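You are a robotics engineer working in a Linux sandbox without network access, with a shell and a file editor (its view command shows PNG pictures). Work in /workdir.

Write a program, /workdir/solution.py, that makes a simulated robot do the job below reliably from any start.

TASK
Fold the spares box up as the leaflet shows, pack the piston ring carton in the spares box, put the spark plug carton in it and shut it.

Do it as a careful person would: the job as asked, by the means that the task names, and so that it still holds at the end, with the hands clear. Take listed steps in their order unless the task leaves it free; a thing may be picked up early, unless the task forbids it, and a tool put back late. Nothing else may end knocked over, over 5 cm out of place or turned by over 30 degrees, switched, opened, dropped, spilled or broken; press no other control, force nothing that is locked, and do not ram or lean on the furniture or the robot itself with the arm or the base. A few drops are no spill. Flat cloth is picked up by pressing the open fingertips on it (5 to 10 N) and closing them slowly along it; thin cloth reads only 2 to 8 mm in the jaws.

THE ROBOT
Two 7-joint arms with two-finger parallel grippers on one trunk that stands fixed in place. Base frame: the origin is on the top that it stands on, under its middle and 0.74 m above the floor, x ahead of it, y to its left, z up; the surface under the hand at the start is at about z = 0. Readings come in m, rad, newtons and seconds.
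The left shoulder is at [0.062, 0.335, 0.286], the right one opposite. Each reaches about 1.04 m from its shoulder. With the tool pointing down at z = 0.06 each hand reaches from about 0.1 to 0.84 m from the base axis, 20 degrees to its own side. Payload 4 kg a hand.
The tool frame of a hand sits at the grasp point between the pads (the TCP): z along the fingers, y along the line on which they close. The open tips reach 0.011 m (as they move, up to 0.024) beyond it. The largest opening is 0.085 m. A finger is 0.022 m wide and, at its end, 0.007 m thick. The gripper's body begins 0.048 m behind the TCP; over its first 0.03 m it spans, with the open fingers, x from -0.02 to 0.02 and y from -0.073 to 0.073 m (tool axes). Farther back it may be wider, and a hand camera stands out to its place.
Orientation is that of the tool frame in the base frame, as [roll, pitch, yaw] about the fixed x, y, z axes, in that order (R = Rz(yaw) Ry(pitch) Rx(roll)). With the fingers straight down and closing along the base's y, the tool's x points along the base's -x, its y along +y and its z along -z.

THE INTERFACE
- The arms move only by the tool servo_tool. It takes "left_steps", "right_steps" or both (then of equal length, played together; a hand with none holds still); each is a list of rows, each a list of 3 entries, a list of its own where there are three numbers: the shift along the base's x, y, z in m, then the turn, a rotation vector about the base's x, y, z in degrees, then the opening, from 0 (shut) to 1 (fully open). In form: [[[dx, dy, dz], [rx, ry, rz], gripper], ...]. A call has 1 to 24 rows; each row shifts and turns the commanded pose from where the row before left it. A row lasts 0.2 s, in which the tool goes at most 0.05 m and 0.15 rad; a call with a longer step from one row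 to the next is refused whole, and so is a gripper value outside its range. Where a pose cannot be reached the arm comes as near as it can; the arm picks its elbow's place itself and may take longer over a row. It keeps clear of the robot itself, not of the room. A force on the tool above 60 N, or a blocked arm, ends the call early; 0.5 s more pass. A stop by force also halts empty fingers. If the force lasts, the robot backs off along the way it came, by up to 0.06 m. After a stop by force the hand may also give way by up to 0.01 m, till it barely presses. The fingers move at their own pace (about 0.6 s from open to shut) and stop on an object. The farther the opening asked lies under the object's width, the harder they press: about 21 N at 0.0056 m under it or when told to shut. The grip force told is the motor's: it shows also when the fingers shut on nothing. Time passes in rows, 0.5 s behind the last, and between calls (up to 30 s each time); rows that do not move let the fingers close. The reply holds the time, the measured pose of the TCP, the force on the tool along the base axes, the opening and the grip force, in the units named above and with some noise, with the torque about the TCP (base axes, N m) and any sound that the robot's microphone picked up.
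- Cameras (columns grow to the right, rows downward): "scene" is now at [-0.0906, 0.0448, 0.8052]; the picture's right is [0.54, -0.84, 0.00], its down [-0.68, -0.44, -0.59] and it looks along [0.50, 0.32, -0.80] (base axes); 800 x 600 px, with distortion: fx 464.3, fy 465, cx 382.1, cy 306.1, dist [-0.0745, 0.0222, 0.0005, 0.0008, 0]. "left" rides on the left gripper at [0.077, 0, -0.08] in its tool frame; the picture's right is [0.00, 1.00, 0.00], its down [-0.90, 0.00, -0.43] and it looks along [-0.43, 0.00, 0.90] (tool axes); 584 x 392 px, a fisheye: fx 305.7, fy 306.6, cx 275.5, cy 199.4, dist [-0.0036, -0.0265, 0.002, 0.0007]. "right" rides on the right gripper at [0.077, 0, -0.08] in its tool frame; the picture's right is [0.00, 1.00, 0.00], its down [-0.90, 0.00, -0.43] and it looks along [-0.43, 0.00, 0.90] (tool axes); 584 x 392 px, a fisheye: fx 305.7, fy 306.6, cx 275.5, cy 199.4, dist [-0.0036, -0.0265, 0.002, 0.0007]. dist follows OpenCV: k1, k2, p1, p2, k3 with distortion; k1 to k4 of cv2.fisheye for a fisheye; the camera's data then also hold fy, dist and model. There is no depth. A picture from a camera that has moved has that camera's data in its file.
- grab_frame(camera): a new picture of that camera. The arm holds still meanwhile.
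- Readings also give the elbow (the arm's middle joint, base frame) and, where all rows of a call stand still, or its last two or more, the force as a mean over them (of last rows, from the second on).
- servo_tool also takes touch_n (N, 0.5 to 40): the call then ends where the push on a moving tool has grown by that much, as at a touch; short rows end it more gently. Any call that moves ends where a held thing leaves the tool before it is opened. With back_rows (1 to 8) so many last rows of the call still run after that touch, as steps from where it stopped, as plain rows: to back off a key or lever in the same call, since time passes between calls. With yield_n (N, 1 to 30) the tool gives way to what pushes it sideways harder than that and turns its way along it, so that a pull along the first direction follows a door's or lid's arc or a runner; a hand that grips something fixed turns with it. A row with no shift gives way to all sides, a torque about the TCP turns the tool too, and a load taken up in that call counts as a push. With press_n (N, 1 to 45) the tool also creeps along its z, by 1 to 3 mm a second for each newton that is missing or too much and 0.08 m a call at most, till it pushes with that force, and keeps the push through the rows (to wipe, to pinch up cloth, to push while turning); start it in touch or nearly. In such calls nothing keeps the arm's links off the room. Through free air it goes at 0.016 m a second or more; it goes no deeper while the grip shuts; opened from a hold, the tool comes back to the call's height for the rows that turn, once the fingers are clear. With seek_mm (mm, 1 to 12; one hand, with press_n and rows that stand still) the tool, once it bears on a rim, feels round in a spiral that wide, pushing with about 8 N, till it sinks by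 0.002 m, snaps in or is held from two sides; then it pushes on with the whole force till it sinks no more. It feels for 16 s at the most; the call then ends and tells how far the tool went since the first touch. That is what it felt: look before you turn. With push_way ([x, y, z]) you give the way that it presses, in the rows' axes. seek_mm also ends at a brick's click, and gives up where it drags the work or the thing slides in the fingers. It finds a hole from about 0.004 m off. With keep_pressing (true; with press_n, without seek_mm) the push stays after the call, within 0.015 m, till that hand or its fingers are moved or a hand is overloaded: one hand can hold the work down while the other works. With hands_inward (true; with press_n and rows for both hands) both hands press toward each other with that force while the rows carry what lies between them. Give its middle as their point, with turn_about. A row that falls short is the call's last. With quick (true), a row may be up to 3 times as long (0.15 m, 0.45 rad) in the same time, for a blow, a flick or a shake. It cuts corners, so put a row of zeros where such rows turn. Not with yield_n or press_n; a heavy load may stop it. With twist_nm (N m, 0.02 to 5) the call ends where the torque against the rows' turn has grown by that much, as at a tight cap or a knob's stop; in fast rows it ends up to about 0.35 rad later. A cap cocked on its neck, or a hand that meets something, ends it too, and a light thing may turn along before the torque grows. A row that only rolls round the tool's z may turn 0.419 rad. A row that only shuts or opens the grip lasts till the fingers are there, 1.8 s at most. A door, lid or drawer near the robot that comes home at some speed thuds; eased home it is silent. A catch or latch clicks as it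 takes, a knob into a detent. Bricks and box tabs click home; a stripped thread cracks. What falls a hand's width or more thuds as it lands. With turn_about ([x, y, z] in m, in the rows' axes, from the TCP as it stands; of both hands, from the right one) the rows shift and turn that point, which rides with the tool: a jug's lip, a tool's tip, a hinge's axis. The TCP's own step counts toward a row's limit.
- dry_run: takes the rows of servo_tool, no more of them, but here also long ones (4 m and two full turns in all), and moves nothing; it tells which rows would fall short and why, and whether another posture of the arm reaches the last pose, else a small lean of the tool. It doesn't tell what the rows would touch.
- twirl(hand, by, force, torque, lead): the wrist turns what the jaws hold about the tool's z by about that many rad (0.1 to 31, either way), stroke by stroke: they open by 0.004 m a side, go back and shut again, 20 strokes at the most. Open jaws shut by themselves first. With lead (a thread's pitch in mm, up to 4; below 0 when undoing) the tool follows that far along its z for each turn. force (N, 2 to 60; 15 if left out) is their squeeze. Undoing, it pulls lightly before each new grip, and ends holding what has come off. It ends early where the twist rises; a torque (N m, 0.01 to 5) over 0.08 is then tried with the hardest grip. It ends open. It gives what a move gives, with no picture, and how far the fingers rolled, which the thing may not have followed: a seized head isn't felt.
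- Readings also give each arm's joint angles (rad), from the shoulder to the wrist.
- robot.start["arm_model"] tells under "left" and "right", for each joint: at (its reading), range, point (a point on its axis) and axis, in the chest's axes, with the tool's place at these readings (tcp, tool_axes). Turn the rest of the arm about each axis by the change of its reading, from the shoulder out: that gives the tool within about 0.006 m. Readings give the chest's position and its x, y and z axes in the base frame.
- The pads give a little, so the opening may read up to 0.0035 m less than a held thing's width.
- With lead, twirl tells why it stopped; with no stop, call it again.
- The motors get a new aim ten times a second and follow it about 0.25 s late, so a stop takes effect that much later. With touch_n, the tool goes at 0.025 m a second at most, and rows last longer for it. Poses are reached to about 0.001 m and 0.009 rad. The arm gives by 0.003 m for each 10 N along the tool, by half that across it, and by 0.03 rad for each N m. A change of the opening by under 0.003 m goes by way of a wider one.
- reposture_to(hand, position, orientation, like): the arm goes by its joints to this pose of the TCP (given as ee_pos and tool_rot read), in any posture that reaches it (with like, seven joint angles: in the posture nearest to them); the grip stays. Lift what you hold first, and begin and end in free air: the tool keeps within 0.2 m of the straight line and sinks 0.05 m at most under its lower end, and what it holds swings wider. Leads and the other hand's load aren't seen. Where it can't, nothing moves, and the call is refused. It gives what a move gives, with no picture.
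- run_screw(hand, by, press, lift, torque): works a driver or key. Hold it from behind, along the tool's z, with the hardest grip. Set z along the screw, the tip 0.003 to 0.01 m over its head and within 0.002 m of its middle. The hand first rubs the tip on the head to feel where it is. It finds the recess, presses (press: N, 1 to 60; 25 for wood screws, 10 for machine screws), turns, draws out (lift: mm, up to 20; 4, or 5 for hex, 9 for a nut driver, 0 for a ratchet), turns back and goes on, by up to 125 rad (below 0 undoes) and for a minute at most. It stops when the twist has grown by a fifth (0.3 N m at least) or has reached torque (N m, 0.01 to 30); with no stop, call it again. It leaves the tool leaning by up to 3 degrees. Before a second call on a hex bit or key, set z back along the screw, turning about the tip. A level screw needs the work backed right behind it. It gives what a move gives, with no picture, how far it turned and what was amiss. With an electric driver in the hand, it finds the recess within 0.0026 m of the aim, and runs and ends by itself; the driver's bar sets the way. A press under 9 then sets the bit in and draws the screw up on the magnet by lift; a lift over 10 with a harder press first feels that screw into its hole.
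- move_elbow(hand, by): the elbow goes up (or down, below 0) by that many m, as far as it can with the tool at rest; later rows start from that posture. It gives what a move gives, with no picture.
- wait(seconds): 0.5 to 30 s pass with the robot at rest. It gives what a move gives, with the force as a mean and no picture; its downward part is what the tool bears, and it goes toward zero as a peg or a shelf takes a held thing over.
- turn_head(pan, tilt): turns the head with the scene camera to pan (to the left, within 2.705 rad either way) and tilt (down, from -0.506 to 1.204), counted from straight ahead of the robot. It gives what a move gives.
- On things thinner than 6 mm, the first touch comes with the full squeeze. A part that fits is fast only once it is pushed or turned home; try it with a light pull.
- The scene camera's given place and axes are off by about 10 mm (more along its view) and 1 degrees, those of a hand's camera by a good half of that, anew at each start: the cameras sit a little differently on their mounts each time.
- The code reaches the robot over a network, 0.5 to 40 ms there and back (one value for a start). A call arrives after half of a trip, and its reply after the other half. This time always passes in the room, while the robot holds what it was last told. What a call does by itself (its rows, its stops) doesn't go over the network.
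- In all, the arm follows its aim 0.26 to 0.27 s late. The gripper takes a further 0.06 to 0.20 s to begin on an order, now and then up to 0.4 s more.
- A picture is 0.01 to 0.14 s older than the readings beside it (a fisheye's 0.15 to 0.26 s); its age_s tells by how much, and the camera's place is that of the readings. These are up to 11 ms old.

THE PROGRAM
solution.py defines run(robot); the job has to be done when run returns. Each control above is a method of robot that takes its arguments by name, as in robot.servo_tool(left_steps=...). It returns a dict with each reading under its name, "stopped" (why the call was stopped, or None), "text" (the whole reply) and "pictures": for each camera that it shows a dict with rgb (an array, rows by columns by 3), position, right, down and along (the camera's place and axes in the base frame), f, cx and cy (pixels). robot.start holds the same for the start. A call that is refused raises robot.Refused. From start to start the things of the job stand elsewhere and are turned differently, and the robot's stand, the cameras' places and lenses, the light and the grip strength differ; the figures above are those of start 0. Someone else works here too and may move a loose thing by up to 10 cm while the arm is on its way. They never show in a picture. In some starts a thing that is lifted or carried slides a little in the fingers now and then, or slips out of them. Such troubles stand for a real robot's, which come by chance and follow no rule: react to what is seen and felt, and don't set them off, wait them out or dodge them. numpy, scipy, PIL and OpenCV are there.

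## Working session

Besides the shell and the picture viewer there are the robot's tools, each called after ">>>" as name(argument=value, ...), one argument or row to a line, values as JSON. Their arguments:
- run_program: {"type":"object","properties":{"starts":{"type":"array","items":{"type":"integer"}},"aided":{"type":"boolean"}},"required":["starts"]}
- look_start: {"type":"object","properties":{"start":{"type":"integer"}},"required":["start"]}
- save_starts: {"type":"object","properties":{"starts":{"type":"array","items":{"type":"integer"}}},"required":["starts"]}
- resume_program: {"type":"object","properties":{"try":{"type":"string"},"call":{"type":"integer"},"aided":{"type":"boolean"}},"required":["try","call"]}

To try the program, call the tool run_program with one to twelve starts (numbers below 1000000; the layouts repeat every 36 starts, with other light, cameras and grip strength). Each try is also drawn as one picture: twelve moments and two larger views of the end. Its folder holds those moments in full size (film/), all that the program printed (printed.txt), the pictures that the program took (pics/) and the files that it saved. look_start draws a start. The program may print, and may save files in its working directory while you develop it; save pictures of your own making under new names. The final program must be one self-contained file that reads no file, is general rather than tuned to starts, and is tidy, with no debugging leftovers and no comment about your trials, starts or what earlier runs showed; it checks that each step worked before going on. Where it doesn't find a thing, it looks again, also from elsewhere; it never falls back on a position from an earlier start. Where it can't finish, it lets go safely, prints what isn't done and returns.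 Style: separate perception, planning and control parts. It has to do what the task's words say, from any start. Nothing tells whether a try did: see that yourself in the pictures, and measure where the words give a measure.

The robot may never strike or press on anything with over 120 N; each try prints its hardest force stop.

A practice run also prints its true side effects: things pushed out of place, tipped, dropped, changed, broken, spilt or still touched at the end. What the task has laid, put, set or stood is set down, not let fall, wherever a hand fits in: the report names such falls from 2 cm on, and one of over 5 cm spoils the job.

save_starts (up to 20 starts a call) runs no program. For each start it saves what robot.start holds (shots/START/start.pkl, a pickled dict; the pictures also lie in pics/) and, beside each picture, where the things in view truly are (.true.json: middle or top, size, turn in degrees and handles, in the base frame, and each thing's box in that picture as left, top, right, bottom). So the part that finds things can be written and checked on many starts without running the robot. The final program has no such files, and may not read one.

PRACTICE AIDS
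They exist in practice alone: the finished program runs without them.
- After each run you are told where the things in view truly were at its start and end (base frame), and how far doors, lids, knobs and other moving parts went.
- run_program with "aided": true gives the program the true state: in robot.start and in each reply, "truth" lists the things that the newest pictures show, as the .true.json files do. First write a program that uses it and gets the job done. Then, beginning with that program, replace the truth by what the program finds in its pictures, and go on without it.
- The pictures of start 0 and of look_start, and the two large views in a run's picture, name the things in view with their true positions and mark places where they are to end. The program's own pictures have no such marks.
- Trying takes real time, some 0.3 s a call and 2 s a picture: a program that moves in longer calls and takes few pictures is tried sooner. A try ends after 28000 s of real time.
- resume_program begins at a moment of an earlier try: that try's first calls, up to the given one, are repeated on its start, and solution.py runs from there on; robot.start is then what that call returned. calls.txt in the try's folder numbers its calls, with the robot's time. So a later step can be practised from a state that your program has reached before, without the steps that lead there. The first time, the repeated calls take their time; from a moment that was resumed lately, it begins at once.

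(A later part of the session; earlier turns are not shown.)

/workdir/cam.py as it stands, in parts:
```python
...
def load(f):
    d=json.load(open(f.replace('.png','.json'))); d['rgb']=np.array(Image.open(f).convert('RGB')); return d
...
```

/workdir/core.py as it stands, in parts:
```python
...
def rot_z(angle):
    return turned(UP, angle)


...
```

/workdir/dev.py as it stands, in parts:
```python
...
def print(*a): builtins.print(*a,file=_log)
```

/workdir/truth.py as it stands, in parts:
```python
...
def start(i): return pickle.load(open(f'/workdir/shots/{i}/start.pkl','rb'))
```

```bash
cd /workdir && cat src/f_skills.py src/g_job.py
```

```text
# ============================================================================= the hands' work

class Folder:
    """The folding moves.  Each one works on the box as it was last seen."""

    def __init__(self, arms, watch):
        self.arms = arms
        self.watch = watch

    @property
    def frame(self):
        return self.watch.box.frame

    def fly(self, hand, point, R, opening=0.0):
        self.watch.fly(hand, tip_pose(self.frame, point, R, opening))

    def hold_down(self, hand, spot, R, newtons):
        self.fly(hand, (*spot, 0.02 - tip_corners(R)[:, 2].min()), R)
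        self.arms.press(hand, newtons)

    def meet_edge(self, hand, edge, outward, R, newtons):
        """Slide a fingertip over the table till it bears on a cut edge.

        Returns the pose for a given place of its leading corner, where that corner is now, and
        how far the arm gives under the load.
        """
        arms, frame = self.arms, self.frame
        corners = tip_corners(R)
        corner = corners[corners @ outward < (corners @ outward).min() + 0.001].mean(axis=0)

        def pose(point):
            return tip_pose(frame, point - corner, R)

        def felt():
            return frame.local(arms.tip(hand)) + corner

        edge, way = vec(edge[0], edge[1], 0), frame.R @ outward
        arms.move(hand, [pose(edge + outward * 0.006 + UP * 0.006)], step=0.02)
        arms.move(hand, [pose(edge + outward * 0.006 - UP * 0.0007)], step=0.004, rest=2)
        arms.shift(hand, -way * 0.011 - UP * max(0, felt()[2]), step=0.003, rest=2)
        for _ in range(3):
            load = arms.force(hand) @ way
            if load > 0.85 * newtons:
                break
            arms.shift(hand, -way * min(0.005, (newtons - load) / 1600), step=0.003, rest=2)
        if arms.force(hand) @ way < 0.6 * newtons:
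            raise Setback("the finger did not meet the card's edge")
        return pose, felt(), (arms.measured(hand).p - arms.aim[hand].p) @ way

    def start_crease(self, hand, fold, R):
        """Lift a flat panel by its edge, far enough that a fingertip gets under it afterwards."""
        outward, length = heading(fold.outward), fold.length
        pose, edge, give = self.meet_edge(hand, vec(*fold.crease, 0) + outward * length, outward, R, 11)
        crease = (edge - outward * length) * (1, 1, 0)
        self.arms.move(hand, [pose(crease + outward * ((length - give) * np.cos(a) - 0.002 * np.sin(a))
                                   + UP * (length - give / 2) * np.sin(a))
                              for a in np.radians((3, 6, 9, 12, 15, 20, 25, 30, 35, 40))], rest=1)
        self.arms.move(hand, [pose(crease + outward * (length * out + 0.008) + UP * up)
                              for out, up in ((0.77, 0.62 * length), (1, 0.4 * length), (1, 0.003))], step=0.02)

    def fold_panel(self, hand, fold, camera, lean_back=0):
        """Raise a panel, press it over, hold it there and let it spring back."""
        arms, outward, length = self.arms, heading(fold.outward), fold.length
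        crease = vec(*fold.crease, CARD / 2)
        if self.watch.box.angles[fold.panel] < 12:
            self.start_crease(hand, fold, attitude(camera))

        def behind(angle):
            if angle <= 65:
                point = (crease + length * slope(outward, angle) - outward * 0.004
                         - UP * np.interp(angle, (10, 60), (0.007, 0.009)))
                return touch_pose(self.frame, point, attitude(camera), -outward)
            R = attitude(camera, fold.outward, np.interp(angle, (60, 130), (0, lean_back)))
            inward = slope(outward, angle + 90)
            point = crease + (length - 0.009) * slope(outward, angle) - inward * CARD / 2
            return touch_pose(self.frame, point, R, inward)

        start = touch_pose(self.frame, crease + outward * (length + 0.006) + UP * 0.002, attitude(camera), -outward)
        angles = [10, 15, 22, 30, 40, 50, 60, 75, *np.linspace(90, fold.overfold, 7)]
        arms.move(hand, [start] + [behind(angle) for angle in angles], rest=1)
        if fold.sink:
            arms.shift(hand, -UP * fold.sink, step=0.002)
        arms.wait(fold.seconds)
        arms.move(hand, [behind(angle) for angle in np.linspace(fold.overfold, 0.45 * fold.overfold, 6)])

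    def fold_far(self, fold):
        u = fold.crease[0]
        self.fly(LEFT, (u, fold.crease[1] + fold.length + 0.018, 0.06), attitude(90))
        self.hold_down(RIGHT, (u, -0.03), holding_attitude(self.frame, (u, -0.03)), 25)
        self.watch.confirm(LEFT)
        self.fold_panel(LEFT, fold, 90)

    def fold_near(self, fold):
        u = fold.crease[0]
        self.hold_down(LEFT, (u, -fold.crease[1] - 0.047), attitude(90, 90, 12), 30)
        self.fly(RIGHT, (u, fold.crease[1] - fold.length - 0.018, 0.06), attitude(90))
        self.watch.confirm(RIGHT)
        self.fold_panel(RIGHT, fold, 90, lean_back=25)

    def fold_flap(self):
        self.fly(LEFT, (-0.315, 0, 0.06), attitude(180))
        self.hold_down(RIGHT, (-0.16, 0), attitude(0, -30, 18), 28)
        self.watch.confirm(LEFT)
        self.fold_panel(LEFT, LID_FLAP, 180)

    def draw_by_far_side(self, place):
        """Take the upright far side between the left fingers and slide the blank to `place`."""
        R = attitude(180)
        self.fly(LEFT, (0, SIDE, 0.075), R, 0.034)
        self.arms.move(LEFT, [tip_pose(self.frame, (0, SIDE, 0.022), R, 0.034)], step=0.02)
        start = tip_pose(self.frame, (0, SIDE, 0.022), R)
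        self.arms.move(LEFT, [start], rest=4)
        if self.arms.measured(LEFT).opening < 0.001:
            raise Setback("the fingers shut beside the wall")
        end = tip_pose(place, (0, SIDE, 0.022), R)
        self.watch.expect(frame=place)
        self.arms.move(LEFT, [blend(start, end, k) for k in np.linspace(0, 1, 20)[1:]], step=0.01, rest=2)
        self.arms.move(LEFT, [tip_pose(place, (0, SIDE, z), R, 0.034) for z in (0.022, 0.022, 0.022, 0.075)])

    def fold_ear(self, hand, side, end, camera, pitch=0):
        """Sweep an ear inward, then pinch it against its side so that it stays square."""
        def jaws(u, inner, outer, height=0.014, lean=2):
            point = vec(0, side * SIDE, CARD / 2) + rot_x(-2 * side) @ (end * u, -side * (inner + outer) / 2, height)
            return tip_pose(self.frame, point, rot_x(-side * lean) @ attitude(camera, 0, pitch), abs(inner - outer))

        arms = self.arms
        self.watch.fly(hand, jaws(0.118, -0.05, -0.05, 0.07, 18))
        arms.move(hand, [jaws(0.118, -0.042, -0.042, 0.011, 18)], step=0.02)
        arms.move(hand, [jaws(0.118, 0.007, 0.007, 0.008, 18), jaws(0.116, 0.022, 0.022, 0.008, 18),
                         jaws(0.105, 0.028, 0.028, 0.010, 12)], step=0.01, rest=1)
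        arms.move(hand, [jaws(0.105, 0.027, -0.012)], rest=3)
        arms.move(hand, [jaws(0.085, 0.030, -0.010), jaws(0.06, 0.032, -0.006), jaws(0.036, 0.028, -0.002)],
                  step=0.01, rest=1)
        arms.move(hand, [jaws(0.036, 0.028 - 0.015 * k, -0.002 + 0.001 * k) for k in (0.25, 0.5, 0.75, 1)], rest=3)
        arms.move(hand, [jaws(0.036, 0.026, -0.002, height) for height in (0.014, 0.014, 0.07)], step=0.015, rest=1)

    def fold_near_ears(self, ends):
        self.hold_down(LEFT, (0, 0.04), attitude(90, 90, 12), 20)
        for end in ends:
            self.fold_ear(RIGHT, -1, end, 0, pitch=8 if end < 0 else 0)

    def fold_far_ears(self, ends):
        self.fly(LEFT, (0, 0.15, 0.09), attitude(180, 90, 18))
        self.hold_down(RIGHT, (0, -0.01), attitude(0, -85, 10), 12)
        for end in ends:
            self.fold_ear(LEFT, 1, end, 180)
        self.fly(LEFT, (0, 0.17, 0.09), attitude(150))

    def curl_front(self):
        """Lift the front strip by its end, twice, so that both its creases begin to give."""
        R, outward, edge = attitude(0), heading(0), front_point(0, 0)
        for newtons, walls, lag, sink in ((10, (1.5, 3, 4.5, 6, 8, 10, 12, 14, 16), 0.004, 0.0005),
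                                          (8, (2, 4, 6, 8, 10, 12, 14, 17, 20, 23, 26, 29, 32, 35), 0.003, 0.005)):
            pose, met, give = self.meet_edge(RIGHT, edge, outward, R, newtons)
            self.arms.move(RIGHT, [pose(met + front_point(wall, min(2 * wall, 30 + wall)) - edge
                                        - vec(np.interp(wall, (7, 25), (give, lag)), 0, min(sink, wall / 1000)))
                                   for wall in walls], rest=1)
            half = 0.6 * walls[-1]
            self.arms.move(RIGHT, [pose(front_point(half, 2 * half) + (0.012, 0, 0.0005 - sink)),
                                   pose(vec(0.193, FRONT_LINE, 0.001 * walls[-1] - 0.005))], step=0.01)

    def front_jaws(self, point, opening, pitch=0, frame=None):
        """The right hand astride the front wall, with the pad of its inner finger at `point`."""
        R = rot_y(pitch) @ attitude(90, -90, 8)
        return tip_pose(frame or self.frame, np.asarray(point) + R[:, 1] * opening / 2, R, opening)

    def roll_front(self):
        """Raise the front wall, roll the inner wall over the ears and pinch it home."""
        arms, v = self.arms, FRONT_LINE
        self.hold_down(LEFT, (-0.04, v), attitude(170, 170, 12), 22)
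        self.fly(RIGHT, (0.2, v, 0.05), attitude(0))
        self.watch.confirm(RIGHT)
        if self.watch.box.angles["front wall"] < 10:
            self.curl_front()

        def behind(wall, bend, opening, pitch):
            point = front_point(wall, bend, 0.036) + CARD / 2 * slope(heading(0), wall + bend - 90)
            if wall + bend < 90:
                point[0] = front_point(wall, bend)[0]
            return self.front_jaws(point + rot_y(pitch) @ (FINGER_END, 0, 0) - (0.002, 0, 0), opening, pitch)

        arms.fly(RIGHT, self.front_jaws((0.202, v, 0.02), 0), 0.03)
        arms.move(RIGHT, [behind(*stage) for stage in (
            (20, 40, 0, 0), (30, 55, 0, 0), (40, 62, 0.01, 0), (55, 70, 0.03, 5), (70, 72, 0.045, 10),
            (80, 78, 0.05, 10), (88, 88, 0.048, 10))], step=0.008, rest=2)
        arms.move(RIGHT, [self.front_jaws((u, v, z), opening, pitch) for u, z, opening, pitch in (
            (0.036, 0.045, 0.04, 8), (0.036, 0.035, 0.038, 5), (0.036, 0.025, 0.038, 3),
            (0.037, 0.015, 0.038, 0), (0.038, 0.008, 0.037, 0))], step=0.008, rest=1)
        for u, z, opening in ((0.046, 0.008, 0.028), (0.056, 0.008, 0.018), (0.068, 0.008, 0), (0.068, 0.003, 0)):
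            arms.move(RIGHT, [self.front_jaws((u, v, z), opening)], step=0.008, rest=4)
        self.let_go_of_front(self.frame)

    def let_go_of_front(self, frame):
        self.arms.move(RIGHT, [self.front_jaws((0.053, FRONT_LINE, 0.006), 0.03, frame=frame)], rest=3)
        self.arms.shift(RIGHT, UP * 0.075)

    def click_tabs(self):
        """Press on the top of the front wall, which sends its tabs into the slots."""
        self.watch.fly(RIGHT, self.front_jaws((0.066, FRONT_LINE, RIM + 0.012), 0))
        self.arms.move(RIGHT, [self.front_jaws((0.066, FRONT_LINE, RIM - 0.006), 0)], step=0.003, rest=2)
        self.arms.shift(RIGHT, UP * 0.03)

    def draw_by_front(self, place):
        """Take the front wall between the right fingers and slide the tray to `place`."""
        self.watch.fly(RIGHT, self.front_jaws((0.053, FRONT_LINE, 0.075), 0.03))
        self.arms.move(RIGHT, [self.front_jaws((0.053, FRONT_LINE, 0.02), 0.03)], step=0.02)
        start = self.front_jaws((0.068, FRONT_LINE, 0.02), 0)
        self.arms.move(RIGHT, [start], rest=4)
        if self.arms.measured(RIGHT).opening < 0.003:
            raise Setback("the fingers shut beside the front wall")
        end = self.front_jaws((0.068, FRONT_LINE, 0.02), 0, frame=place)
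        self.watch.expect(frame=place)
        self.arms.move(RIGHT, [blend(start, end, k) for k in np.linspace(0, 1, 10)[1:]], step=0.012, rest=2)
        self.arms.move(RIGHT, [self.front_jaws((0.053, FRONT_LINE, 0.02), 0.03, frame=place)], rest=3)
        self.arms.shift(RIGHT, UP * 0.06)

    def swing_back_wall(self):
        """Break the back wall's crease by swinging the lid up by its far wing."""
        crease, level = vec(BACK, 0, CARD / 2), rot_y(-20) @ attitude(180)

        def on_wing(angle, opening=0.0, clear=0.0):
            point = vec(-0.196, LID_SIDE, 0.017) - level[:, 2] * clear
            return tip_pose(self.frame, crease + rot_y(angle) @ (point - crease), rot_y(angle) @ level, opening)

        arms = self.arms
        self.watch.fly(LEFT, on_wing(0, 0.034, 0.05))
        self.hold_down(RIGHT, (0.03, -0.015), attitude(0, -10, 25), 20)
        self.watch.confirm(LEFT)
        arms.move(LEFT, [on_wing(0, 0.034)], step=0.02)
        arms.move(LEFT, [on_wing(0)], rest=4)
        if arms.measured(LEFT).opening < 0.001:
            raise Setback("the fingers shut beside the wing")
        arms.move(LEFT, [on_wing(angle) for angle in (2, 5, *range(10, 56, 5), 55, 55, 48, 41, 34, 27)])
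        arms.set_opening(LEFT, 0.026)
        arms.move(LEFT, [on_wing(27, 0.026, 0.05)])

    def raise_lid(self):
        """Stand the back wall up from behind and crease the lid forward on it."""
        R = attitude(180)

        def behind(wall, lid):
            if wall + lid >= 85:
                return touch_pose(self.frame, lid_point(wall, lid, 0.118), R, slope(heading(180), wall + lid + 90))
            u, _, z = lid_point(wall, lid, LID, 0)
            point = (u + 0.0005, 0, max(0.003, z - np.interp(wall + lid, (30, 70), (0.022, 0.015))))
            return touch_pose(self.frame, point, R, heading(0))

        arms = self.arms
        if self.watch.box.angles["back wall"] < 10:
            self.swing_back_wall()
            self.watch.expect(angles={"back wall": 17})
            self.fly(LEFT, (-0.28, 0, 0.012), R)
        else:
            self.fly(LEFT, (-0.28, 0, 0.012), R)
            self.hold_down(RIGHT, (0.03, -0.015), attitude(0, -10, 25), 20)
        arms.move(LEFT, [behind(wall, 0) for wall in (8, 14, 20, 25, *range(30, 91, 10))]
                  + [behind(90, lid) for lid in (5, 10, 15, 20, 24)], step=0.02)
        arms.wait(8)
        arms.move(LEFT, [behind(wall, 10) for wall in (90, 75, 60, 45, 35)], step=0.03)
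        arms.shift(LEFT, self.frame.R @ (-0.03, 0, 0))

    def shut_lid(self):
        """The left jaws bring the lid over and back the box; the right finger tucks the flap in."""
        arms, frame = self.arms, self.frame
        astride, on_rim, tucking, back = attitude(90, 180, 33), attitude(0, -10, 25), attitude(0, -55, 9), heading(180)

        def on_lid(wall, lid, along=0.12, opening=0.0):
            finger = tip_corners(astride, (opening / 2, opening / 2 + FINGER_END))
            corner = leading(finger, slope(back, wall + lid + 90))
            return tip_pose(frame, lid_point(wall, lid, along) - corner, astride, opening)

        def on_flap(angle):
            u, _, z = lid_point(90, 65, LID, 0) + FLAP * slope(back, 155 + angle)
            return touch_pose(frame, (u + 0.0005, 0, max(RIM + 0.0025, z - 0.011)), tucking, back)

        def lower(drop):
            arms.move(LEFT, [ajar._replace(p=ajar.p - UP * drop)], step=0.004, rest=2)
            if norm(arms.force(LEFT)) > 15:
                raise Setback("the lid is blocked")

        self.watch.fly(LEFT, on_lid(25, 10))
        self.watch.fly(RIGHT, touch_pose(frame, (0.061, -0.012, 0.07), on_rim, back), height=0.08)
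        arms.move(RIGHT, [touch_pose(frame, (0.061, -0.012, RIM - 0.0025), on_rim, back)], step=0.005, rest=2)
        if arms.force(RIGHT)[2] < 3:
            raise Setback("the finger did not find the front wall")
        arms.move(LEFT, [on_lid(*angles) for angles in ((40, 10), (55, 15), (70, 15), (85, 15))], step=0.02)
        arms.move(LEFT, [on_lid(90, *stage) for stage in (
            (20, 0.118, 0), (30, 0.11, 0.02), (40, 0.095, 0.05), (47, 0.08, FULL_OPENING))], step=0.01, rest=2)
        arms.move(RIGHT, [touch_pose(frame, (0.075, -0.012, 0.06), on_rim, back),
                          touch_pose(frame, (0.11, 0, 0.07), tucking, back)])
        arms.move(LEFT, [on_lid(90, lid, 0.076, FULL_OPENING) for lid in (53, 59, 65)], step=0.01, rest=1)
        ajar = arms.aim[LEFT]
        arms.move(RIGHT, [on_flap(angle) for angle in (50, 60, 70, 80, 90, 97, 103)], step=0.005, rest=2)
        lower(0.008)
        lower(0.016)
        arms.move(RIGHT, [touch_pose(frame, point, tucking, back) for point in ((0.09, 0, 0.062), (0.13, 0, 0.1))],
                  step=0.015)
        lower(0.032)
        arms.wait(8)
        arms.shift(LEFT, frame.R @ (-0.003, 0, 0.01), step=0.003)
        arms.shift(LEFT, frame.R @ (-0.03, 0, 0.06), step=0.02)


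class Carrier:
    """Picks cartons up and sets them down with the left hand."""

    def __init__(self, arms, watch):
        self.arms = arms
        self.watch = watch

    def holds(self, carton):
        return abs(self.arms.measured(LEFT).opening - carton.size[1]) < 0.007

    def pick(self, carton):
        opening = carton.size[1] + 2 * FINGER_ROOM
        for _ in range(3):
            place, floor = self.watch.cartons[carton.name]
            above = carton_grip(carton, place, floor + 0.07, FULL_OPENING)
            self.watch.fly(LEFT, above)
            if self.watch.confirm_carton(carton):
                break
        else:
            raise Setback(f"the {carton.name} is not where it was seen")
        place, floor = self.watch.cartons[carton.name]
        self.arms.move(LEFT, [carton_grip(carton, place, floor + 0.06, opening)], rest=2)
        self.arms.move(LEFT, [carton_grip(carton, place, floor, opening)], step=0.012, rest=1)
        self.arms.set_opening(LEFT, carton.size[1] - 0.012)
        if not self.holds(carton):
            raise Setback(f"the fingers missed the {carton.name}")

    def put(self, carton, place, floor, clear):
        """Carry the carton with its underside `clear` of the table and set it down on `floor`."""
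        arms, squeeze = self.arms, self.arms.aim[LEFT].opening
        above = carton_grip(carton, place, clear, squeeze)
        arms.fly(LEFT, above, above.p[2] - tip_reach(squeeze))
        if not self.holds(carton):
            raise Setback(f"the {carton.name} slipped out of the fingers")
        if not arms.move(LEFT, [carton_grip(carton, place, floor - 0.006, squeeze)], step=0.005, touch=4):
            raise Setback(f"the {carton.name} found no rest")
        arms.set_opening(LEFT, carton.size[1] + 0.008)
        arms.shift(LEFT, UP * 0.065, step=0.02)


# ============================================================================= the job

class Watch:
    """Knows where the things are, and brings the cameras round to find out."""

    def __init__(self, arms, eyes):
        self.arms = arms
        self.eyes = eyes
        self.box = None
        self.cartons = {}
        self.right_away = False

    def expect(self, frame=None, angles=()):
        self.box = self.box.changed(frame, angles)

    def fly(self, hand, pose, height=None):
        if hand == RIGHT and self.right_away:
            self.right_away = False
            self.arms.fly(RIGHT, self.standby(), 0.32)
        self.arms.fly(hand, pose, height or max(0.06, self.box.height() + 0.035))

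    def standby(self):
        return tip_pose(TRAY_PLACE, (0.33, -0.13, 0.15), attitude(45, -90, 15))

    def right_aside(self):
        if not self.right_away:
            self.fly(RIGHT, self.standby(), 0.1)

    def right_well_away(self):
        """Clear the whole working place for the left arm."""
        if not self.right_away:
            self.arms.fly(RIGHT, tip_pose(TRAY_PLACE, (0.5, -0.42, 0.32), attitude(45)), 0.32)
            self.right_away = True

    def view(self, hand, target, distance, camera):
        self.fly(hand, viewpoint(hand, target, distance, camera))
        return self.eyes.shoot(hand)

    def survey(self):
        self.box = Box(self.eyes.find_blank())
        self.right_well_away()
        frame = self.box.frame
        views = [self.view(LEFT, frame.world((u, 0, 0)), distance, frame.yaw + camera)
                 for u, distance, camera in ((-0.05, 0.24, 150), (-0.05, 0.24, 90), (0.06, 0.2, 0))]
        self.box = self.eyes.calibrate(LEFT, views, self.box)

    def calibrate_right(self):
        frame = self.box.frame
        self.fly(LEFT, tip_pose(frame, (0, 0.2, 0.12), attitude(90)))
        views = [self.view(RIGHT, frame.world((u, 0, 0)), 0.18, frame.yaw + camera)
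                 for u, camera in ((0.08, 20), (0.06, 95))]
        self.box = self.eyes.calibrate(RIGHT, views, self.box)
        self.right_aside()

    def inspect(self, u):
        self.right_aside()
        frame = self.box.frame
        view = self.view(LEFT, frame.world((u, 0, 0)), max(0.2, self.box.height() + 0.06), frame.yaw + 90)
        self.box = self.eyes.track([view], self.box)

    def confirm(self, hand):
        self.box = self.eyes.track([self.eyes.shoot(hand)], self.box)

    def find_cartons(self):
        views = [self.view(LEFT, TRAY_PLACE.world((u, 0, 0)), 0.24, TRAY_PLACE.yaw + camera)
                 for u, camera in ((0.15, 0), (0.3, 0))]
        for carton in CARTONS:
            self.cartons[carton.name] = self.eyes.find_carton(views, carton, self.box)
        return views

    def confirm_carton(self, carton):
        self.cartons[carton.name] = self.eyes.find_carton([self.eyes.shoot(LEFT)], carton, self.box)
        return True


class Job:
    def __init__(self, robot):
        self.arms = Arms(robot)
        self.watch = Watch(self.arms, Eyes(robot))
        self.folder = Folder(self.arms, self.watch)
        self.carrier = Carrier(self.arms, self.watch)

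    def steps(self):
        f, w = self.folder, self.watch

        def step(act, u, **angles):
            def do():
                act()
                w.expect(angles={k.replace("_", " "): a for k, a in angles.items()})
                w.inspect(u)
            return do
        return [
            ("survey", w.survey), ("park", self.clear_working_room), ("calibrate", w.calibrate_right),
            ("far side", step(lambda: f.fold_far(FAR_SIDE), 0, far_side=85)),
            ("draw", step(lambda: f.draw_by_far_side(TRAY_PLACE), 0)),
            ("near side", step(lambda: f.fold_near(NEAR_SIDE), 0, near_side=85)),
            ("near ears", step(lambda: f.fold_near_ears((-1, 1)), 0, near_back_ear=88, near_front_ear=88)),
            ("far ears", step(lambda: f.fold_far_ears((-1, 1)), 0, far_back_ear=88, far_front_ear=88)),
            ("front", step(f.roll_front, 0, front_wall=90, wall_top=81, inner_wall=98)),
            ("tabs", f.click_tabs),
            ("draw2", step(lambda: f.draw_by_front(LID_PLACE), -0.1)),
            ("far wing", step(lambda: f.fold_far(FAR_WING), -0.14, far_wing=90)),
            ("near wing", step(lambda: f.fold_near(NEAR_WING), -0.14, near_wing=90)),
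            ("flap", step(f.fold_flap, -0.14, flap=58)),
            ("lid up", step(f.raise_lid, 0, back_wall=45, lid=10)),
            ("pack", self.pack),
            ("shut", step(f.shut_lid, 0, back_wall=88, lid=92, flap=87)),
        ]

    def clear_working_room(self):
        w = self.watch
        views = w.find_cartons()
        room = working_room(w.box)
        for carton, other in (CARTONS, CARTONS[::-1]):
            place = w.cartons[carton.name][0]
            if gap_between(footprint(place, *carton.size[:2]), room) > 0.008:
                continue
            there = w.cartons[other.name][0]
            spots = list(parking_places(carton, room, [(footprint(there, *other.size[:2]), grip_outline(other, there))]))
            spot = min(spots, key=lambda s: norm(TRAY_PLACE.local(s.origin) - (0.27, 0, 0)))
            self.carrier.pick(carton)
            self.carrier.put(carton, spot, 0, 0.035)
            w.confirm_carton(carton)

    def pack(self):
        w = self.watch
        w.right_well_away()
        for carton in CARTONS:
            self.carrier.pick(carton)
            self.carrier.put(carton, w.box.frame.moved(*carton.berth), CARD, RIM + 0.014)
            w.inspect(0)


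def run(robot):
    job = Job(robot)
    for name, step in job.steps():
        step()
```

```bash
cd /workdir && cat harness.py sm.sh ed.py build.sh cam.py kin.py mont.py; ls; ls runs | tail
```

```text
"dev harness: logging proxy + truth stubs"
import sys, inspect, pickle, time, os, glob, traceback, copy
import numpy as np
import core
from core import *
NAMES={'far side':'right side','near side':'left side','far front ear':'right front ear','far back ear':'right back ear','near front ear':'left front ear','near back ear':'left back ear',
 'front wall':'front wall','wall top':'wall top','inner wall':'inner wall','back wall':'back wall','lid':'lid','flap':'lid flap','far wing':'right lid wing','near wing':'left lid wing'}
SHORT={'far side':'fs','near side':'ns','far front ear':'ffe','far back ear':'fbe','near front ear':'nfe','near back ear':'nbe','front wall':'fw','wall top':'wt','inner wall':'iw','back wall':'bw','lid':'lid','flap':'fl','far wing':'fwi','near wing':'nwi'}
def true_box(T,fresh,hint=-45):
    b=T['spares box']; yaw=wrap(b['yaw']-90-hint,180)+hint; R=rot_z(yaw)[:2,:2]
    P={'right side':(0,.0864),'left side':(0,-.0864),'front wall':(.0715,0),'back wall':(-.0716,0),'lid':None}
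    E=[np.array(b['centre'][:2])]
    for n,p in P.items():
        if p and 'spares box '+n in fresh and 'spares box' in fresh: E.append(np.array(T['spares box '+n]['pivot'][:2])-R@p)
    ang={k:0. for k in PANELS}
    for k,n in NAMES.items():
        if 'spares box '+n in T: ang[k]=T['spares box '+n]['now']
    return Box(Frame(np.mean(E,0),yaw),ang)
class Proxy:
    def __init__(s,robot):
        s._r=robot; s.start=robot.start; s.T={}; s.fresh=set(); s.n=0; s.job=None; s.log=open('log.txt','a',buffering=1); s.last={}; s.stage=''; s.pics=0
        s.see(robot.start)
    def see(s,r):
        s.fresh=set()
        for t in r.get('truth',[]): s.T[t['name']]=t; s.fresh.add(t['name'])
    def truth(s): return true_box(s.T,s.fresh) if 'spares box' in s.T else None
    def say(s,*a): print(*a,file=s.log)
    def __getattr__(s,name):
        f=getattr(s._r,name)
        def call(**kw):
            r=f(**kw); s.n+=1; s.see(r)
            try: s.note(name,kw,r)
            except Exception: s.say(traceback.format_exc())
            return r
        return call
    def note(s,name,kw,r):
        fr=sys._getframe(2); st=[]
        while fr:
            if fr.f_code.co_filename.endswith('core.py'): st.append(fr.f_code.co_name)
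            fr=fr.f_back
        st=[x for x in st[::-1] if x not in('do','<lambda>','run','move','<listcomp>','attempt')]
        tb=s.truth(); box=s.job.watch.box if s.job and s.job.watch.box else tb
        o=f"{s.n} {r.get('time_s',0):.0f}s {'/'.join(st[-2:])}"
        if name=='grab_frame':
            s.pics+=1; f=f"v{s.n:03d}_{kw['camera']}.pkl"
            pickle.dump(dict(pic=r['pictures'][kw['camera']],hand=kw['camera'],stage=s.stage,stack=st,reading={k:v for k,v in r.items() if k!='pictures'},
                truth=tb and (tb.frame.origin,tb.frame.yaw,tb.angles),belief=box and (box.frame.origin,box.frame.yaw,box.angles),T=copy.deepcopy(s.T)),open(f,'wb')); o+=' '+f
        hands=[h for h in SHOULDERS if h+'_steps' in kw] or ([h for h in SHOULDERS if np.linalg.norm(r[h+'_force'])>2] if name=='wait' else [])
        for h in hands:
            R=Rotation.from_euler('xyz',r[h+'_tool_rot']).as_matrix(); tip=np.array(r[h+'_ee_pos'])+R[:,2]*tip_reach(r[h+'_width'])
            F=np.array(r.get(h+'_mean force',r[h+'_force'])); fm=box.frame if box else Frame((0,0),0)
            o+=f" {h[0]}({','.join('%.0f'%x if abs(x)>10 else '%.1f'%x for x in fm.local(tip)*1000)})"
            if np.linalg.norm(F)>1.8: o+=f" F({','.join('%.0f'%x for x in F@fm.R)})"
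            if r[h+'_width']>0.0008: o+=f" w{r[h+'_width']*1000:.0f}"
        if tb and 'spares box' in s.fresh:
            if box:
                e=box.frame.local(tb.frame.origin)*1000; y=wrap(tb.frame.yaw-box.frame.yaw)
                if np.abs(e).max()>1.5 or abs(y)>1: o+=f" box({e[0]:.0f},{e[1]:.0f},{y:.0f}d)"
            if s.T['spares box']['tilt']>1: o+=f" tilt{s.T['spares box']['tilt']}"
        if tb:
            for k,a in tb.angles.items():
                if k in SHORT and abs(a-s.last.get(k,0))>=1.5: o+=f" {SHORT[k]}={a:.0f}"; s.last[k]=a
        extra=[l for l in r['text'].split('\n') if not l.startswith(('time_s','left_','right_','chest','head','left joints','right joints'))]
        if name!='grab_frame': o+=' '+' '.join(extra)[:200]
        s.say(o)
class TrueEyes(core.Eyes):
    def shoot(s,hand): return s.robot.grab_frame(camera=hand)['pictures'][hand]
    def find_blank(s): return s.robot.truth().frame
    def calibrate(s,hand,views,box): return s.robot.truth()
    def track(s,views,box): return s.robot.truth()
    def find_carton(s,views,carton,box):
        t=s.robot.T[carton.name]; return Frame(t['centre'],t['yaw']),max(0,t['centre'][2]-carton.size[2]/2)
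def summary(p):
    tb=p.truth()
    if tb: p.say('==',p.stage,'%.0fs'%(time.time()-p.t0),' '.join(f"{SHORT[k]}={a:.0f}" for k,a in tb.angles.items() if k in SHORT and abs(a)>1.5))
def go(robot,true=True,until=None):
    if true: core.Eyes=TrueEyes
    p=Proxy(robot); job=p.job=core.Job(p); p.t0=time.time(); first=0; saved={}
    key=lambda r:np.r_[r['time_s']/100,r['left_ee_pos'],r['right_ee_pos'],r['left_joint angles'],r['right_joint angles']]
    if robot.start['time_s']>0:
        best=min(((np.abs(S['key']-key(robot.start)).max(),f,S) for f in glob.glob('/workdir/runs/*/states.pkl') for S in pickle.load(open(f,'rb')).values()),key=lambda x:x[0])
        S=best[2]; p.say('resumed',best[:2],S['next']); first=S['next']; p.n=S['n']; p.T={**S['T'],**p.T}
        job.arms.aim=S['aim']; job.arms.clicks=S['clicks']; job.watch.__dict__.update(S['watch']); job.watch.eyes.__dict__.update(S['eyes'])
    try:
        for i,(name,step) in enumerate(job.steps()):
            if i<first: continue
            p.stage=name; step(); summary(p)
            saved[i]=copy.deepcopy(dict(key=key(job.arms.reading),next=i+1,n=p.n,T=p.T,aim=job.arms.aim,clicks=job.arms.clicks,
                watch={k:v for k,v in job.watch.__dict__.items() if k not in('arms','eyes')},eyes={k:v for k,v in job.watch.eyes.__dict__.items() if k!='robot'}))
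            pickle.dump(saved,open('states.pkl','wb'))
            if name==until: break
    except Exception:
        p.say('FAILED',p.stage,traceback.format_exc()[-700:]); summary(p)
#!/bin/bash
# summary of the last run call (or run number $1)
cd /workdir; n=${1:-$(ls runs | tail -1 | cut -c1-3)}
for d in runs/${n}_*; do echo "## $d"; grep -E "^==" $d/log.txt | tail -1; grep -E "stopped in|short by" $d/log.txt | grep -v "changed by as much" | cut -c1-220; grep -A14 FAILED $d/log.txt | grep -E "FAILED|Setback|Error|Unfin" | cut -c1-150; cat $d/printed.txt 2>/dev/null | head -8 | cut -c1-200; done
def sub(f,a,b):
    f='/workdir/'+f; s=open(f).read(); assert s.count(a)==1,(f,a,s.count(a)); open(f,'w').write(s.replace(a,b))
#!/bin/bash
cd /workdir; cat src/a_head.py src/b_model.py src/c_perc.py src/d_control.py src/e_plan.py src/f_skills.py src/g_job.py > core.py; python3 -c "import core"
import numpy as np, cv2, json
from PIL import Image
def load(f):
    d=json.load(open(f.replace('.png','.json'))); d['rgb']=np.array(Image.open(f).convert('RGB')); return d
def project(d,P):
    R=np.array([d['right'],d['down'],d['along']]); X=(np.asarray(P)-d['position'])@R.T
    k=d['dist']
    if d['model']=='fisheye':
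        r=np.hypot(X[...,0],X[...,1])+1e-12; t=np.arctan2(r,X[...,2])
        td=t*(1+k[0]*t**2+k[1]*t**4+k[2]*t**6+k[3]*t**8); x=X[...,0]/r*td; y=X[...,1]/r*td
    else:
        a=X[...,0]/X[...,2]; b=X[...,1]/X[...,2]; r2=a*a+b*b; s=1+k[0]*r2+k[1]*r2**2+k[4]*r2**3
        x=a*s+2*k[2]*a*b+k[3]*(r2+2*a*a); y=b*s+k[2]*(r2+2*b*b)+2*k[3]*a*b
    return np.stack([d['f']*x+d['cx'],d['fy']*y+d['cy']],-1)
def rect(d,c,yaw,ur,vr,res,z=0.003):
    u=np.arange(ur[0],ur[1],res); v=np.arange(vr[1],vr[0],-res); U,V=np.meshgrid(u,v); a=np.radians(yaw)
    P=np.stack([c[0]+U*np.cos(a)-V*np.sin(a),c[1]+U*np.sin(a)+V*np.cos(a),U*0+z],-1)
    m=project(d,P).astype(np.float32); return cv2.remap(d['rgb'],m[...,0],m[...,1],cv2.INTER_CUBIC)
import numpy as np
from scipy.spatial.transform import Rotation as Rot
def rodr(a,t):
    K=np.array([[0,-a[2],a[1]],[a[2],0,-a[0]],[-a[1],a[0],0]]); return np.eye(3)+np.sin(t)*K+(1-np.cos(t))*K@K
class Chain:
    def __init__(s,start,h):
        m=start['arm_model'][h]; s.o=np.array(start['chest position']); s.at=np.array(m['at']); s.lo,s.hi=np.array(m['range']).T
        s.pt=np.array(m['point'])+s.o; s.ax=np.array(m['axis']); s.ax/=np.linalg.norm(s.ax,axis=1)[:,None]
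        s.tcp=np.array(m['tcp'])+s.o; s.R=Rot.from_matrix(np.array(m['tool_axes']).T).as_matrix()
    def fk(s,q):
        R=np.eye(3); t=np.zeros(3); P=[];X=[]
        for p,a,dq in zip(s.pt,s.ax,q-s.at):
            P.append(R@p+t); X.append(R@a); Q=rodr(a,dq); t=t+R@(p-Q@p); R=R@Q
        return R@s.tcp+t,R@s.R,np.array(P),np.array(X)
    def ik(s,p,R,q,pref=None,it=80):
        q=np.array(q,float)
        for k in range(it):
            x,Rx,P,X=s.fk(q); e=np.r_[p-x,0.3*Rot.from_matrix(R@Rx.T).as_rotvec()]
            J=np.vstack([np.cross(X,x-P).T,0.3*X.T]); Ji=J.T@np.linalg.inv(J@J.T+1e-4*np.eye(6))
            dq=Ji@e
            if pref is not None and k<it-10: dq+=0.3*(np.eye(7)-Ji@J)@((pref[0]-q)*pref[1])
            q=np.clip(q+dq*min(1,0.3/(np.abs(dq).max()+1e-9)),s.lo,s.hi)
        return q,np.linalg.norm(e)
import sys
from PIL import Image, ImageDraw
def mont(files,out,cols=3,w=None,labels=None):
    ims=[Image.open(f).convert('RGB') if isinstance(f,str) else f for f in files]
    if w: ims=[i.resize((w,int(i.height*w/i.width)),Image.LANCZOS) for i in ims]
    W=max(i.width for i in ims);H=max(i.height for i in ims)
    rows=(len(ims)+cols-1)//cols
    M=Image.new('RGB',(W*cols,H*rows))
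    for k,i in enumerate(ims):
        M.paste(i,(k%cols*W,k//cols*H))
        ImageDraw.Draw(M).text((k%cols*W+3,k//cols*H+3),labels[k] if labels else (files[k][-30:] if isinstance(files[k],str) else str(k)),fill=(255,255,0))
    M.save(out)
if __name__=='__main__':
    mont(sys.argv[4:],sys.argv[1],int(sys.argv[2]),int(sys.argv[3]) or None)
__pycache__
build.sh
cam.py
core.py
dev.py
ed.py
exp_front.py
harness.py
kin.py
lay.py
lg.sh
log.sh
mont.py
pics
runs
shots
show.sh
sm.sh
solution.py
src
st.py
start0
truth.py
v
041_start14
042_start6
043_start13
043_start6
044_start13
044_start22
044_start3
044_start30
044_start31
044_start9
```

```bash
cd /workdir && python3 - <<'E'
import pickle,numpy as np
from core import *
np.set_printoptions(precision=2,suppress=True,linewidth=200)
for s in range(36):
    d=pickle.load(open(f'shots/{s}/start.pkl','rb'))
    t=lambda p: rot_z(45)@np.array(p)
    print(s,t(d['left_ee_pos']),np.array(d['left_joint angles']),'|',t(d['right_ee_pos']),np.array(d['right_joint angles']),np.round(d['head pan, tilt'],2))
print(d['arm_model']['left']);print(d['arm_model']['right'])
E
tail -30 runs/044_start22/log.txt | cut -c1-200
```

```text
0 [-0.05  0.62  0.29] [ 0.35  0.24  0.96  1.73 -0.21  1.27 -2.48] | [0.69 0.05 0.28] [ 0.28  0.51  0.87  1.44 -0.39  1.38 -2.54] [0.57 0.93]
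1 [-0.15  0.74  0.32] [-0.42  0.38  0.43  1.36 -0.16  1.43 -2.3 ] | [0.26 0.38 0.29] [ 0.83  0.66  0.02  0.97 -0.01  1.51  2.33] [0.56 1.11]
2 [-0.15  0.75  0.32] [-0.52  0.41  0.3   1.3  -0.12  1.45 -2.33] | [0.69 0.05 0.25] [ 0.3   0.54  0.91  1.5  -0.43  1.31 -2.49] [0.15 0.92]
3 [-0.11  0.72  0.33] [-0.22  0.36  0.58  1.38 -0.2   1.46 -2.35] | [0.24 0.29 0.25] [ 0.88  0.46  0.03  1.46 -0.01  1.22  2.3 ] [0.5  1.02]
4 [0.42 0.34 0.31] [ 0.59  0.82 -0.27  0.63  0.2   1.71  2.39] | [ 0.74 -0.15  0.27] [-0.56  0.4   0.21  1.49 -0.09  1.26 -2.36] [0.   1.09]
5 [-0.08  0.75  0.25] [-0.29  0.47  0.42  1.45 -0.2   1.26 -2.41] | [0.24 0.29 0.31] [ 0.87  0.42  0.01  1.3  -0.01  1.42  2.29] [0.27 0.96]
6 [-0.08  0.75  0.28] [-0.13  0.5   0.68  1.39 -0.31  1.36 -2.33] | [0.69 0.03 0.28] [ 0.25  0.51  0.89  1.43 -0.39  1.39 -2.49] [0.65 0.95]
7 [-0.05  0.62  0.28] [ 0.16  0.21  0.71  1.75 -0.15  1.23 -2.56] | [0.25 0.29 0.29] [ 0.85  0.41  0.    1.37 -0.    1.36  2.3 ] [0.55 1.06]
8 [-0.15  0.74  0.29] [-0.54  0.39  0.24  1.44 -0.09  1.32 -2.36] | [0.69 0.05 0.24] [ 0.27  0.54  0.85  1.52 -0.42  1.26 -2.51] [0.24 0.98]
9 [-0.03  0.58  0.32] [ 0.55  0.1   0.97  1.76 -0.09  1.32 -2.71] | [0.7  0.02 0.27] [ 0.17  0.5   0.81  1.46 -0.36  1.34 -2.48] [0.25 0.97]
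10 [-0.12  0.62  0.34] [-0.15  0.09  0.47  1.66 -0.04  1.4  -2.52] | [0.25 0.28 0.34] [ 0.85  0.39  0.02  1.27 -0.01  1.48  2.31] [0.38 0.94]
11 [-0.02  0.73  0.25] [-0.06  0.51  0.58  1.45 -0.28  1.27 -2.48] | [0.7  0.03 0.24] [ 0.22  0.54  0.83  1.52 -0.41  1.26 -2.48] [0.66 1.17]
12 [-0.03  0.71  0.25] [ 0.    0.45  0.66  1.55 -0.29  1.24 -2.44] | [0.26 0.27 0.27] [ 0.81  0.39 -0.    1.5   0.    1.25  2.33] [0.38 0.92]
13 [0.01 0.74 0.27] [ 0.08  0.56  0.78  1.34 -0.39  1.39 -2.45] | [0.7  0.02 0.27] [ 0.17  0.5   0.81  1.45 -0.36  1.35 -2.48] [0.3  0.91]
14 [0.04 0.61 0.24] [ 0.61  0.46  1.15  1.77 -0.45  1.21 -2.47] | [ 0.6  -0.06  0.33] [ 0.32  0.11  0.82  1.7  -0.08  1.37 -2.63] [0.53 0.91]
15 [-0.1   0.75  0.27] [-0.35  0.46  0.4   1.4  -0.18  1.32 -2.39] | [0.69 0.05 0.33] [ 0.27  0.48  0.88  1.31 -0.36  1.52 -2.57] [0.5  0.94]
16 [-0.13  0.69  0.34] [-0.35  0.25  0.38  1.47 -0.09  1.44 -2.41] | [0.69 0.04 0.29] [ 0.08  0.44  0.57  1.41 -0.24  1.35 -2.64] [0.58 1.01]
17 [-0.02  0.67  0.31] [ 0.23  0.35  0.85  1.52 -0.27  1.39 -2.5 ] | [0.7  0.02 0.3 ] [ 0.21  0.49  0.86  1.39 -0.37  1.43 -2.5 ] [0.23 0.98]
18 [-0.01  0.72  0.29] [-0.06  0.45  0.55  1.39 -0.23  1.37 -2.53] | [0.69 0.05 0.26] [ 0.22  0.5   0.76  1.49 -0.35  1.29 -2.57] [0.27 0.97]
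19 [-0.11  0.74  0.24] [-0.4   0.46  0.33  1.5  -0.15  1.21 -2.39] | [0.69 0.05 0.23] [ 0.19  0.51  0.7   1.53 -0.34  1.23 -2.58] [0.34 0.89]
20 [-0.03  0.7   0.31] [ 0.04  0.39  0.7   1.42 -0.25  1.42 -2.48] | [0.69 0.04 0.28] [ 0.24  0.49  0.84  1.42 -0.37  1.38 -2.54] [0.2  0.98]
21 [-0.16  0.75  0.29] [-0.58  0.41  0.2   1.4  -0.08  1.35 -2.35] | [0.69 0.05 0.26] [ 0.27  0.52  0.84  1.49 -0.39  1.31 -2.53] [0.43 0.96]
22 [-0.1   0.75  0.28] [-0.31  0.45  0.44  1.42 -0.19  1.32 -2.38] | [0.69 0.05 0.28] [ 0.26  0.5   0.84  1.44 -0.37  1.37 -2.55] [0.46 1.06]
23 [-0.02  0.63  0.27] [ 0.18  0.26  0.66  1.72 -0.17  1.22 -2.62] | [0.69 0.05 0.32] [ 0.1   0.43  0.57  1.33 -0.23  1.45 -2.68] [0.47 1.02]
24 [-0.16  0.72  0.34] [-0.47  0.32  0.34  1.37 -0.11  1.47 -2.33] | [0.69 0.05 0.32] [ 0.28  0.49  0.9   1.34 -0.38  1.49 -2.55] [0.6 0.9]
25 [-0.1   0.73  0.27] [-0.34  0.41  0.39  1.48 -0.16  1.28 -2.4 ] | [0.69 0.05 0.31] [ 0.27  0.49  0.87  1.37 -0.37  1.45 -2.56] [0.6  1.12]
26 [-0.13  0.71  0.33] [-0.4   0.31  0.35  1.41 -0.11  1.44 -2.39] | [0.24 0.29 0.29] [ 0.9   0.44  0.05  1.33 -0.02  1.37  2.29] [0.71 0.78]
27 [-0.11  0.62  0.33] [-0.01  0.11  0.61  1.68 -0.06  1.38 -2.52] | [0.26 0.27 0.31] [ 0.81  0.37  0.    1.39 -0.    1.38  2.33] [0.55 1.12]
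28 [-0.1   0.77  0.27] [-0.3   0.51  0.5   1.35 -0.24  1.34 -2.35] | [0.7  0.03 0.29] [ 0.22  0.49  0.85  1.4  -0.37  1.41 -2.51] [0.21 1.01]
29 [0.   0.63 0.26] [ 0.53  0.42  1.14  1.73 -0.4   1.25 -2.43] | [0.23 0.3  0.29] [ 0.92  0.45  0.07  1.33 -0.03  1.37  2.29] [0.29 0.89]
30 [-0.03  0.71  0.27] [ 0.    0.45  0.68  1.48 -0.29  1.32 -2.44] | [0.25 0.28 0.27] [ 0.83  0.42 -0.01  1.44  0.01  1.28  2.3 ] [0.33 0.95]
31 [0.03 0.63 0.3 ] [ 0.64  0.5   1.33  1.6  -0.49  1.43 -2.41] | [0.7  0.01 0.27] [ 0.16  0.5   0.8   1.46 -0.36  1.33 -2.47] [0.19 1.  ]
32 [-0.01  0.67  0.25] [ 0.13  0.39  0.68  1.66 -0.26  1.19 -2.52] | [0.21 0.31 0.26] [ 0.93  0.51  0.02  1.34 -0.01  1.3   2.24] [0.45 1.01]
33 [-0.06  0.71  0.3 ] [-0.05  0.4   0.65  1.47 -0.24  1.36 -2.43] | [0.69 0.05 0.3 ] [ 0.25  0.48  0.83  1.39 -0.35  1.42 -2.57] [0.26 1.03]
34 [-0.06  0.71  0.32] [-0.12  0.36  0.56  1.41 -0.19  1.43 -2.47] | [0.69 0.05 0.28] [ 0.27  0.5   0.85  1.44 -0.38  1.37 -2.54] [0.33 0.88]
35 [-0.08  0.62  0.32] [ 0.2   0.16  0.79  1.7  -0.12  1.33 -2.52] | [0.26 0.28 0.29] [ 0.83  0.39  0.    1.41 -0.    1.34  2.32] [0.43 1.02]
{'at': [0.19478, 0.16092, 0.79203, 1.69768, -0.12043, 1.33308, -2.522], 'range': [[-3.05433, 3.05433], [-2.19911, 2.19911], [-3.05433, 3.05433], [0.03491, 2.53073], [-3.05433, 3.05433], [-2.04204, 2.04204], [-3.05433, 3.05433]], 'point': [[0.06, 0.33, -0.1283], [0.061, 0.3353, 0.0], [0.0953, 0.335, 0.2077], [0.1319, 0.3232, 0.4146], [0.3004, 0.4354, 0.3646], [0.3844, 0.495, 0.3395], [0.3846, 0.4944, 0.1721]], 'axis': [[0.0, 0.0, -1.0], [0.1935, 0.9811, 0.0], [0.1572, -0.031, 0.9871], [-0.5534, 0.8251, 0.114], [0.7915, 0.5636, -0.2366], [-0.5806, 0.8142, -0.0027], [0.0007, -0.0029, -1.0]], 'slides': [False, False, False, False, False, False, False], 'tcp': [0.3847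, 0.4939, 0.03], 'tool_axes': [[-1.0, 0.0001, -0.0007], [0.0001, 1.0, -0.0029], [0.0007, -0.0029, -1.0]]}
{'at': [0.82606, 0.39095, 0.00297, 1.409, -0.00122, 1.34129, 2.3185], 'range': [[-3.05433, 3.05433], [-2.19911, 2.19911], [-3.05433, 3.05433], [0.03491, 2.53073], [-3.05433, 3.05433], [-2.04204, 2.04204], [-3.05433, 3.05433]], 'point': [[0.06, -0.33, -0.1283], [0.064, -0.3336, 0.0], [0.123, -0.279, 0.1945], [0.1727, -0.2157, 0.389], [0.306, -0.0626, 0.3417], [0.376, 0.0132, 0.3176], [0.3759, 0.0134, 0.1502]], 'axis': [[0.0, 0.0, 1.0], [-0.7352, 0.6778, 0.0], [-0.2583, -0.2802, -0.9245], [-0.7334, 0.6798, -0.0011], [-0.6622, -0.7141, 0.2271], [-0.7332, 0.68, 0.0001], [-0.0002, -0.0003, 1.0]], 'slides': [False, False, False, False, False, False, False], 'tcp': [0.376, 0.0134, 0.0081], 'tool_axes': [[-1.0, 0.0, -0.0002], [0.0, 1.0, 0.0003], [0.0002, 0.0003, -1.0]]}
150 311s roll_front r(68,-19,8.1) F(0,-3,6) w10 
151 312s roll_front/let_go_of_front r(67,-18,5.8) w30 wt=75 iw=104 
152 313s let_go_of_front/shift r(69,-19,81) w30 
153 316s fly/fly r(329,-132,150) 
154 320s fly/fly l(0.0,1.6,183) 
155 0s inspect/view v155_left.pkl
== front 295s fw=90 wt=76 iw=103 fs=89 ffe=90 fbe=90 ns=90 nfe=90 nbe=91
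156 323s fly/fly r(79,-12,76) F(18,-2,8) 
157 326s click_tabs r(69,-17,55) F(14,-6,13) fw=90 wt=80 iw=99 fs=89 heard: click, click
158 326s click_tabs/shift r(70,-22,62) F(13,-1,-12) 
== tabs 300s fw=90 wt=81 iw=98 fs=89 ffe=90 fbe=90 ns=90 nfe=90 nbe=91
159 329s fly/fly r(72,-21,61) F(13,-1,-8) w30 
160 330s draw_by_front r(69,-18,55) F(11,-2,-2) w30 right hand out of reach, approached as far as the arm can: row 2 (row 2: the arm would meet the other arm; short by 0.017 m and 0.0 rad)
FAILED draw2 ne 87, in go
    p.stage=name; step(); summary(p)
                  ~~~~^^
  File "/workdir/core.py", line 882, in do
    act()
    ~~~^^
  File "/workdir/core.py", line 895, in <lambda>
    ("draw2", step(lambda: f.draw_by_front(LID_PLACE), -0.1)),
                           ~~~~~~~~~~~~~~~^^^^^^^^^^^
  File "/workdir/core.py", line 657, in draw_by_front
    self.arms.move(RIGHT, [self.front_jaws((0.053, FRONT_LINE, 0.02), 0.03)], step=0.02)
    ~~~~~~~~~~~~~~^^^^^^^^^^^^^^^^^^^^^^^^^^^^^^^^^^^^^^^^^^^^^^^^^^^^^^^^^^^^^^^^^^^^^^
  File "/workdir/core.py", line 301, in move
    raise Setback(f"the {hand} hand was stopped or fell short")
core.Setback: the right hand was stopped or fell short

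== draw2 302s fw=90 wt=81 iw=98 fs=89 ffe=90 fbe=90 ns=90 nfe=90 nbe=91
```

```bash
cd /workdir && for s in 13 9 30 31; do echo "## $s"; grep -B7 FAILED runs/044_start$s/log.txt | cut -c1-330; done; cat runs/044_start22/calls.txt | head -5; ls runs/044_start22
```

```text
## 13
84 174s fold_near_ears/fold_ear r(-119,-129,11) 
85 176s fold_near_ears/fold_ear r(-105,-59,13) ns=91 nbe=54 
86 178s fold_near_ears/fold_ear r(-106,-79,16) w39 nbe=57 
87 181s fold_near_ears/fold_ear r(-36,-73,16) F(2,-2,-1) w30 ns=87 nbe=149 
88 184s fold_near_ears/fold_ear r(-37,-81,15) w14 ns=90 nbe=168 
89 186s fold_near_ears/fold_ear r(-35,-76,71) w28 ns=87 nbe=93 
90 186s fly/fly r(-36,-76,79) w28 right hand out of reach, approached as far as the arm can: row 1 (row 1: the arm would meet the other arm; short by 0.008 m and 0.0 rad)
FAILED near ears lf.watch.fly(hand, jaws(0.118, -0.05, -0.05, 0.07, 18))
## 9
71 141s fold_panel/start_crease r(1.1,-138,32) F(1,-15,6) ns=38 
72 142s fold_panel/start_crease r(2.4,-156,3.8) ns=13 
73 146s fold_near/fold_panel r(2.1,-62,25) F(-0,-9,4) ns=142 nfe=-13 nbe=-13 
74 147s fold_panel/shift r(2.1,-61,24) F(1,-7,6) ns=144 nfe=-19 nbe=-19 
75 155s fold_panel/wait l(-0.2,39,4.5) F(-0,1,29) r(2.2,-60,23) F(1,-7,6) ns=145 nfe=-25 nbe=-25 
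76 157s fold_near/fold_panel r(1.6,-115,40) ns=86 nfe=-11 nbe=-11 
77 158s fly/fly r(1.6,-115,86) right hand out of reach, approached as far as the arm can: row 2 (row 2: the arm would meet the other arm; short by 0.014 m and 0.0 rad)
FAILED near side /core.py", line 821, in right_aside
## 30
36 0s calibrate_right/view v036_right.pkl
37 70s fly/fly r(80,-17,154) 
38 0s calibrate_right/view v038_right.pkl
39 74s fly/fly r(441,137,150) 
== calibrate 63s 
40 76s fly/fly l(0.2,156,61) 
41 80s fly/fly r(15,-25,64) right hand out of reach, approached as far as the arm can: row 17 (row 17: the arm would meet the other arm; short by 0.016 m and 0.0 rad)
FAILED far side .fly(hand, tip_pose(self.frame, point, R, opening))
## 31
6 0s survey/view v006_left.pkl
7 19s fly/fly l(61,0.5,175) 
8 0s survey/view v008_left.pkl
== survey 17s 
9 22s fly/fly l(289,63,214) 
10 0s find_cartons/view v010_left.pkl
11 24s fly/fly l(399,52,216) left hand out of reach, approached as far as the arm can: row 5 (row 5: joint 1 at its end (1 is at the shoulder); short by 0.022 m and 0.017 rad)
FAILED park elf.fly(hand, viewpoint(hand, target, distance, camera))
1 5.4 s servo_tool
2 7.5 s servo_tool
3 11.0 s servo_tool
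4 11.0 s grab_frame
5 14.6 s servo_tool
calls.txt
film
film.png
log.txt
pics
printed.txt
solution.py
states.pkl
v004_left.pkl
v006_left.pkl
v008_left.pkl
v010_left.pkl
v012_left.pkl
v014_left.pkl
v023_left.pkl
v027_right.pkl
v029_right.pkl
v039_left.pkl
v052_left.pkl
v060_left.pkl
v067_right.pkl
v080_left.pkl
v100_left.pkl
v123_left.pkl
v128_right.pkl
v155_left.pkl
```

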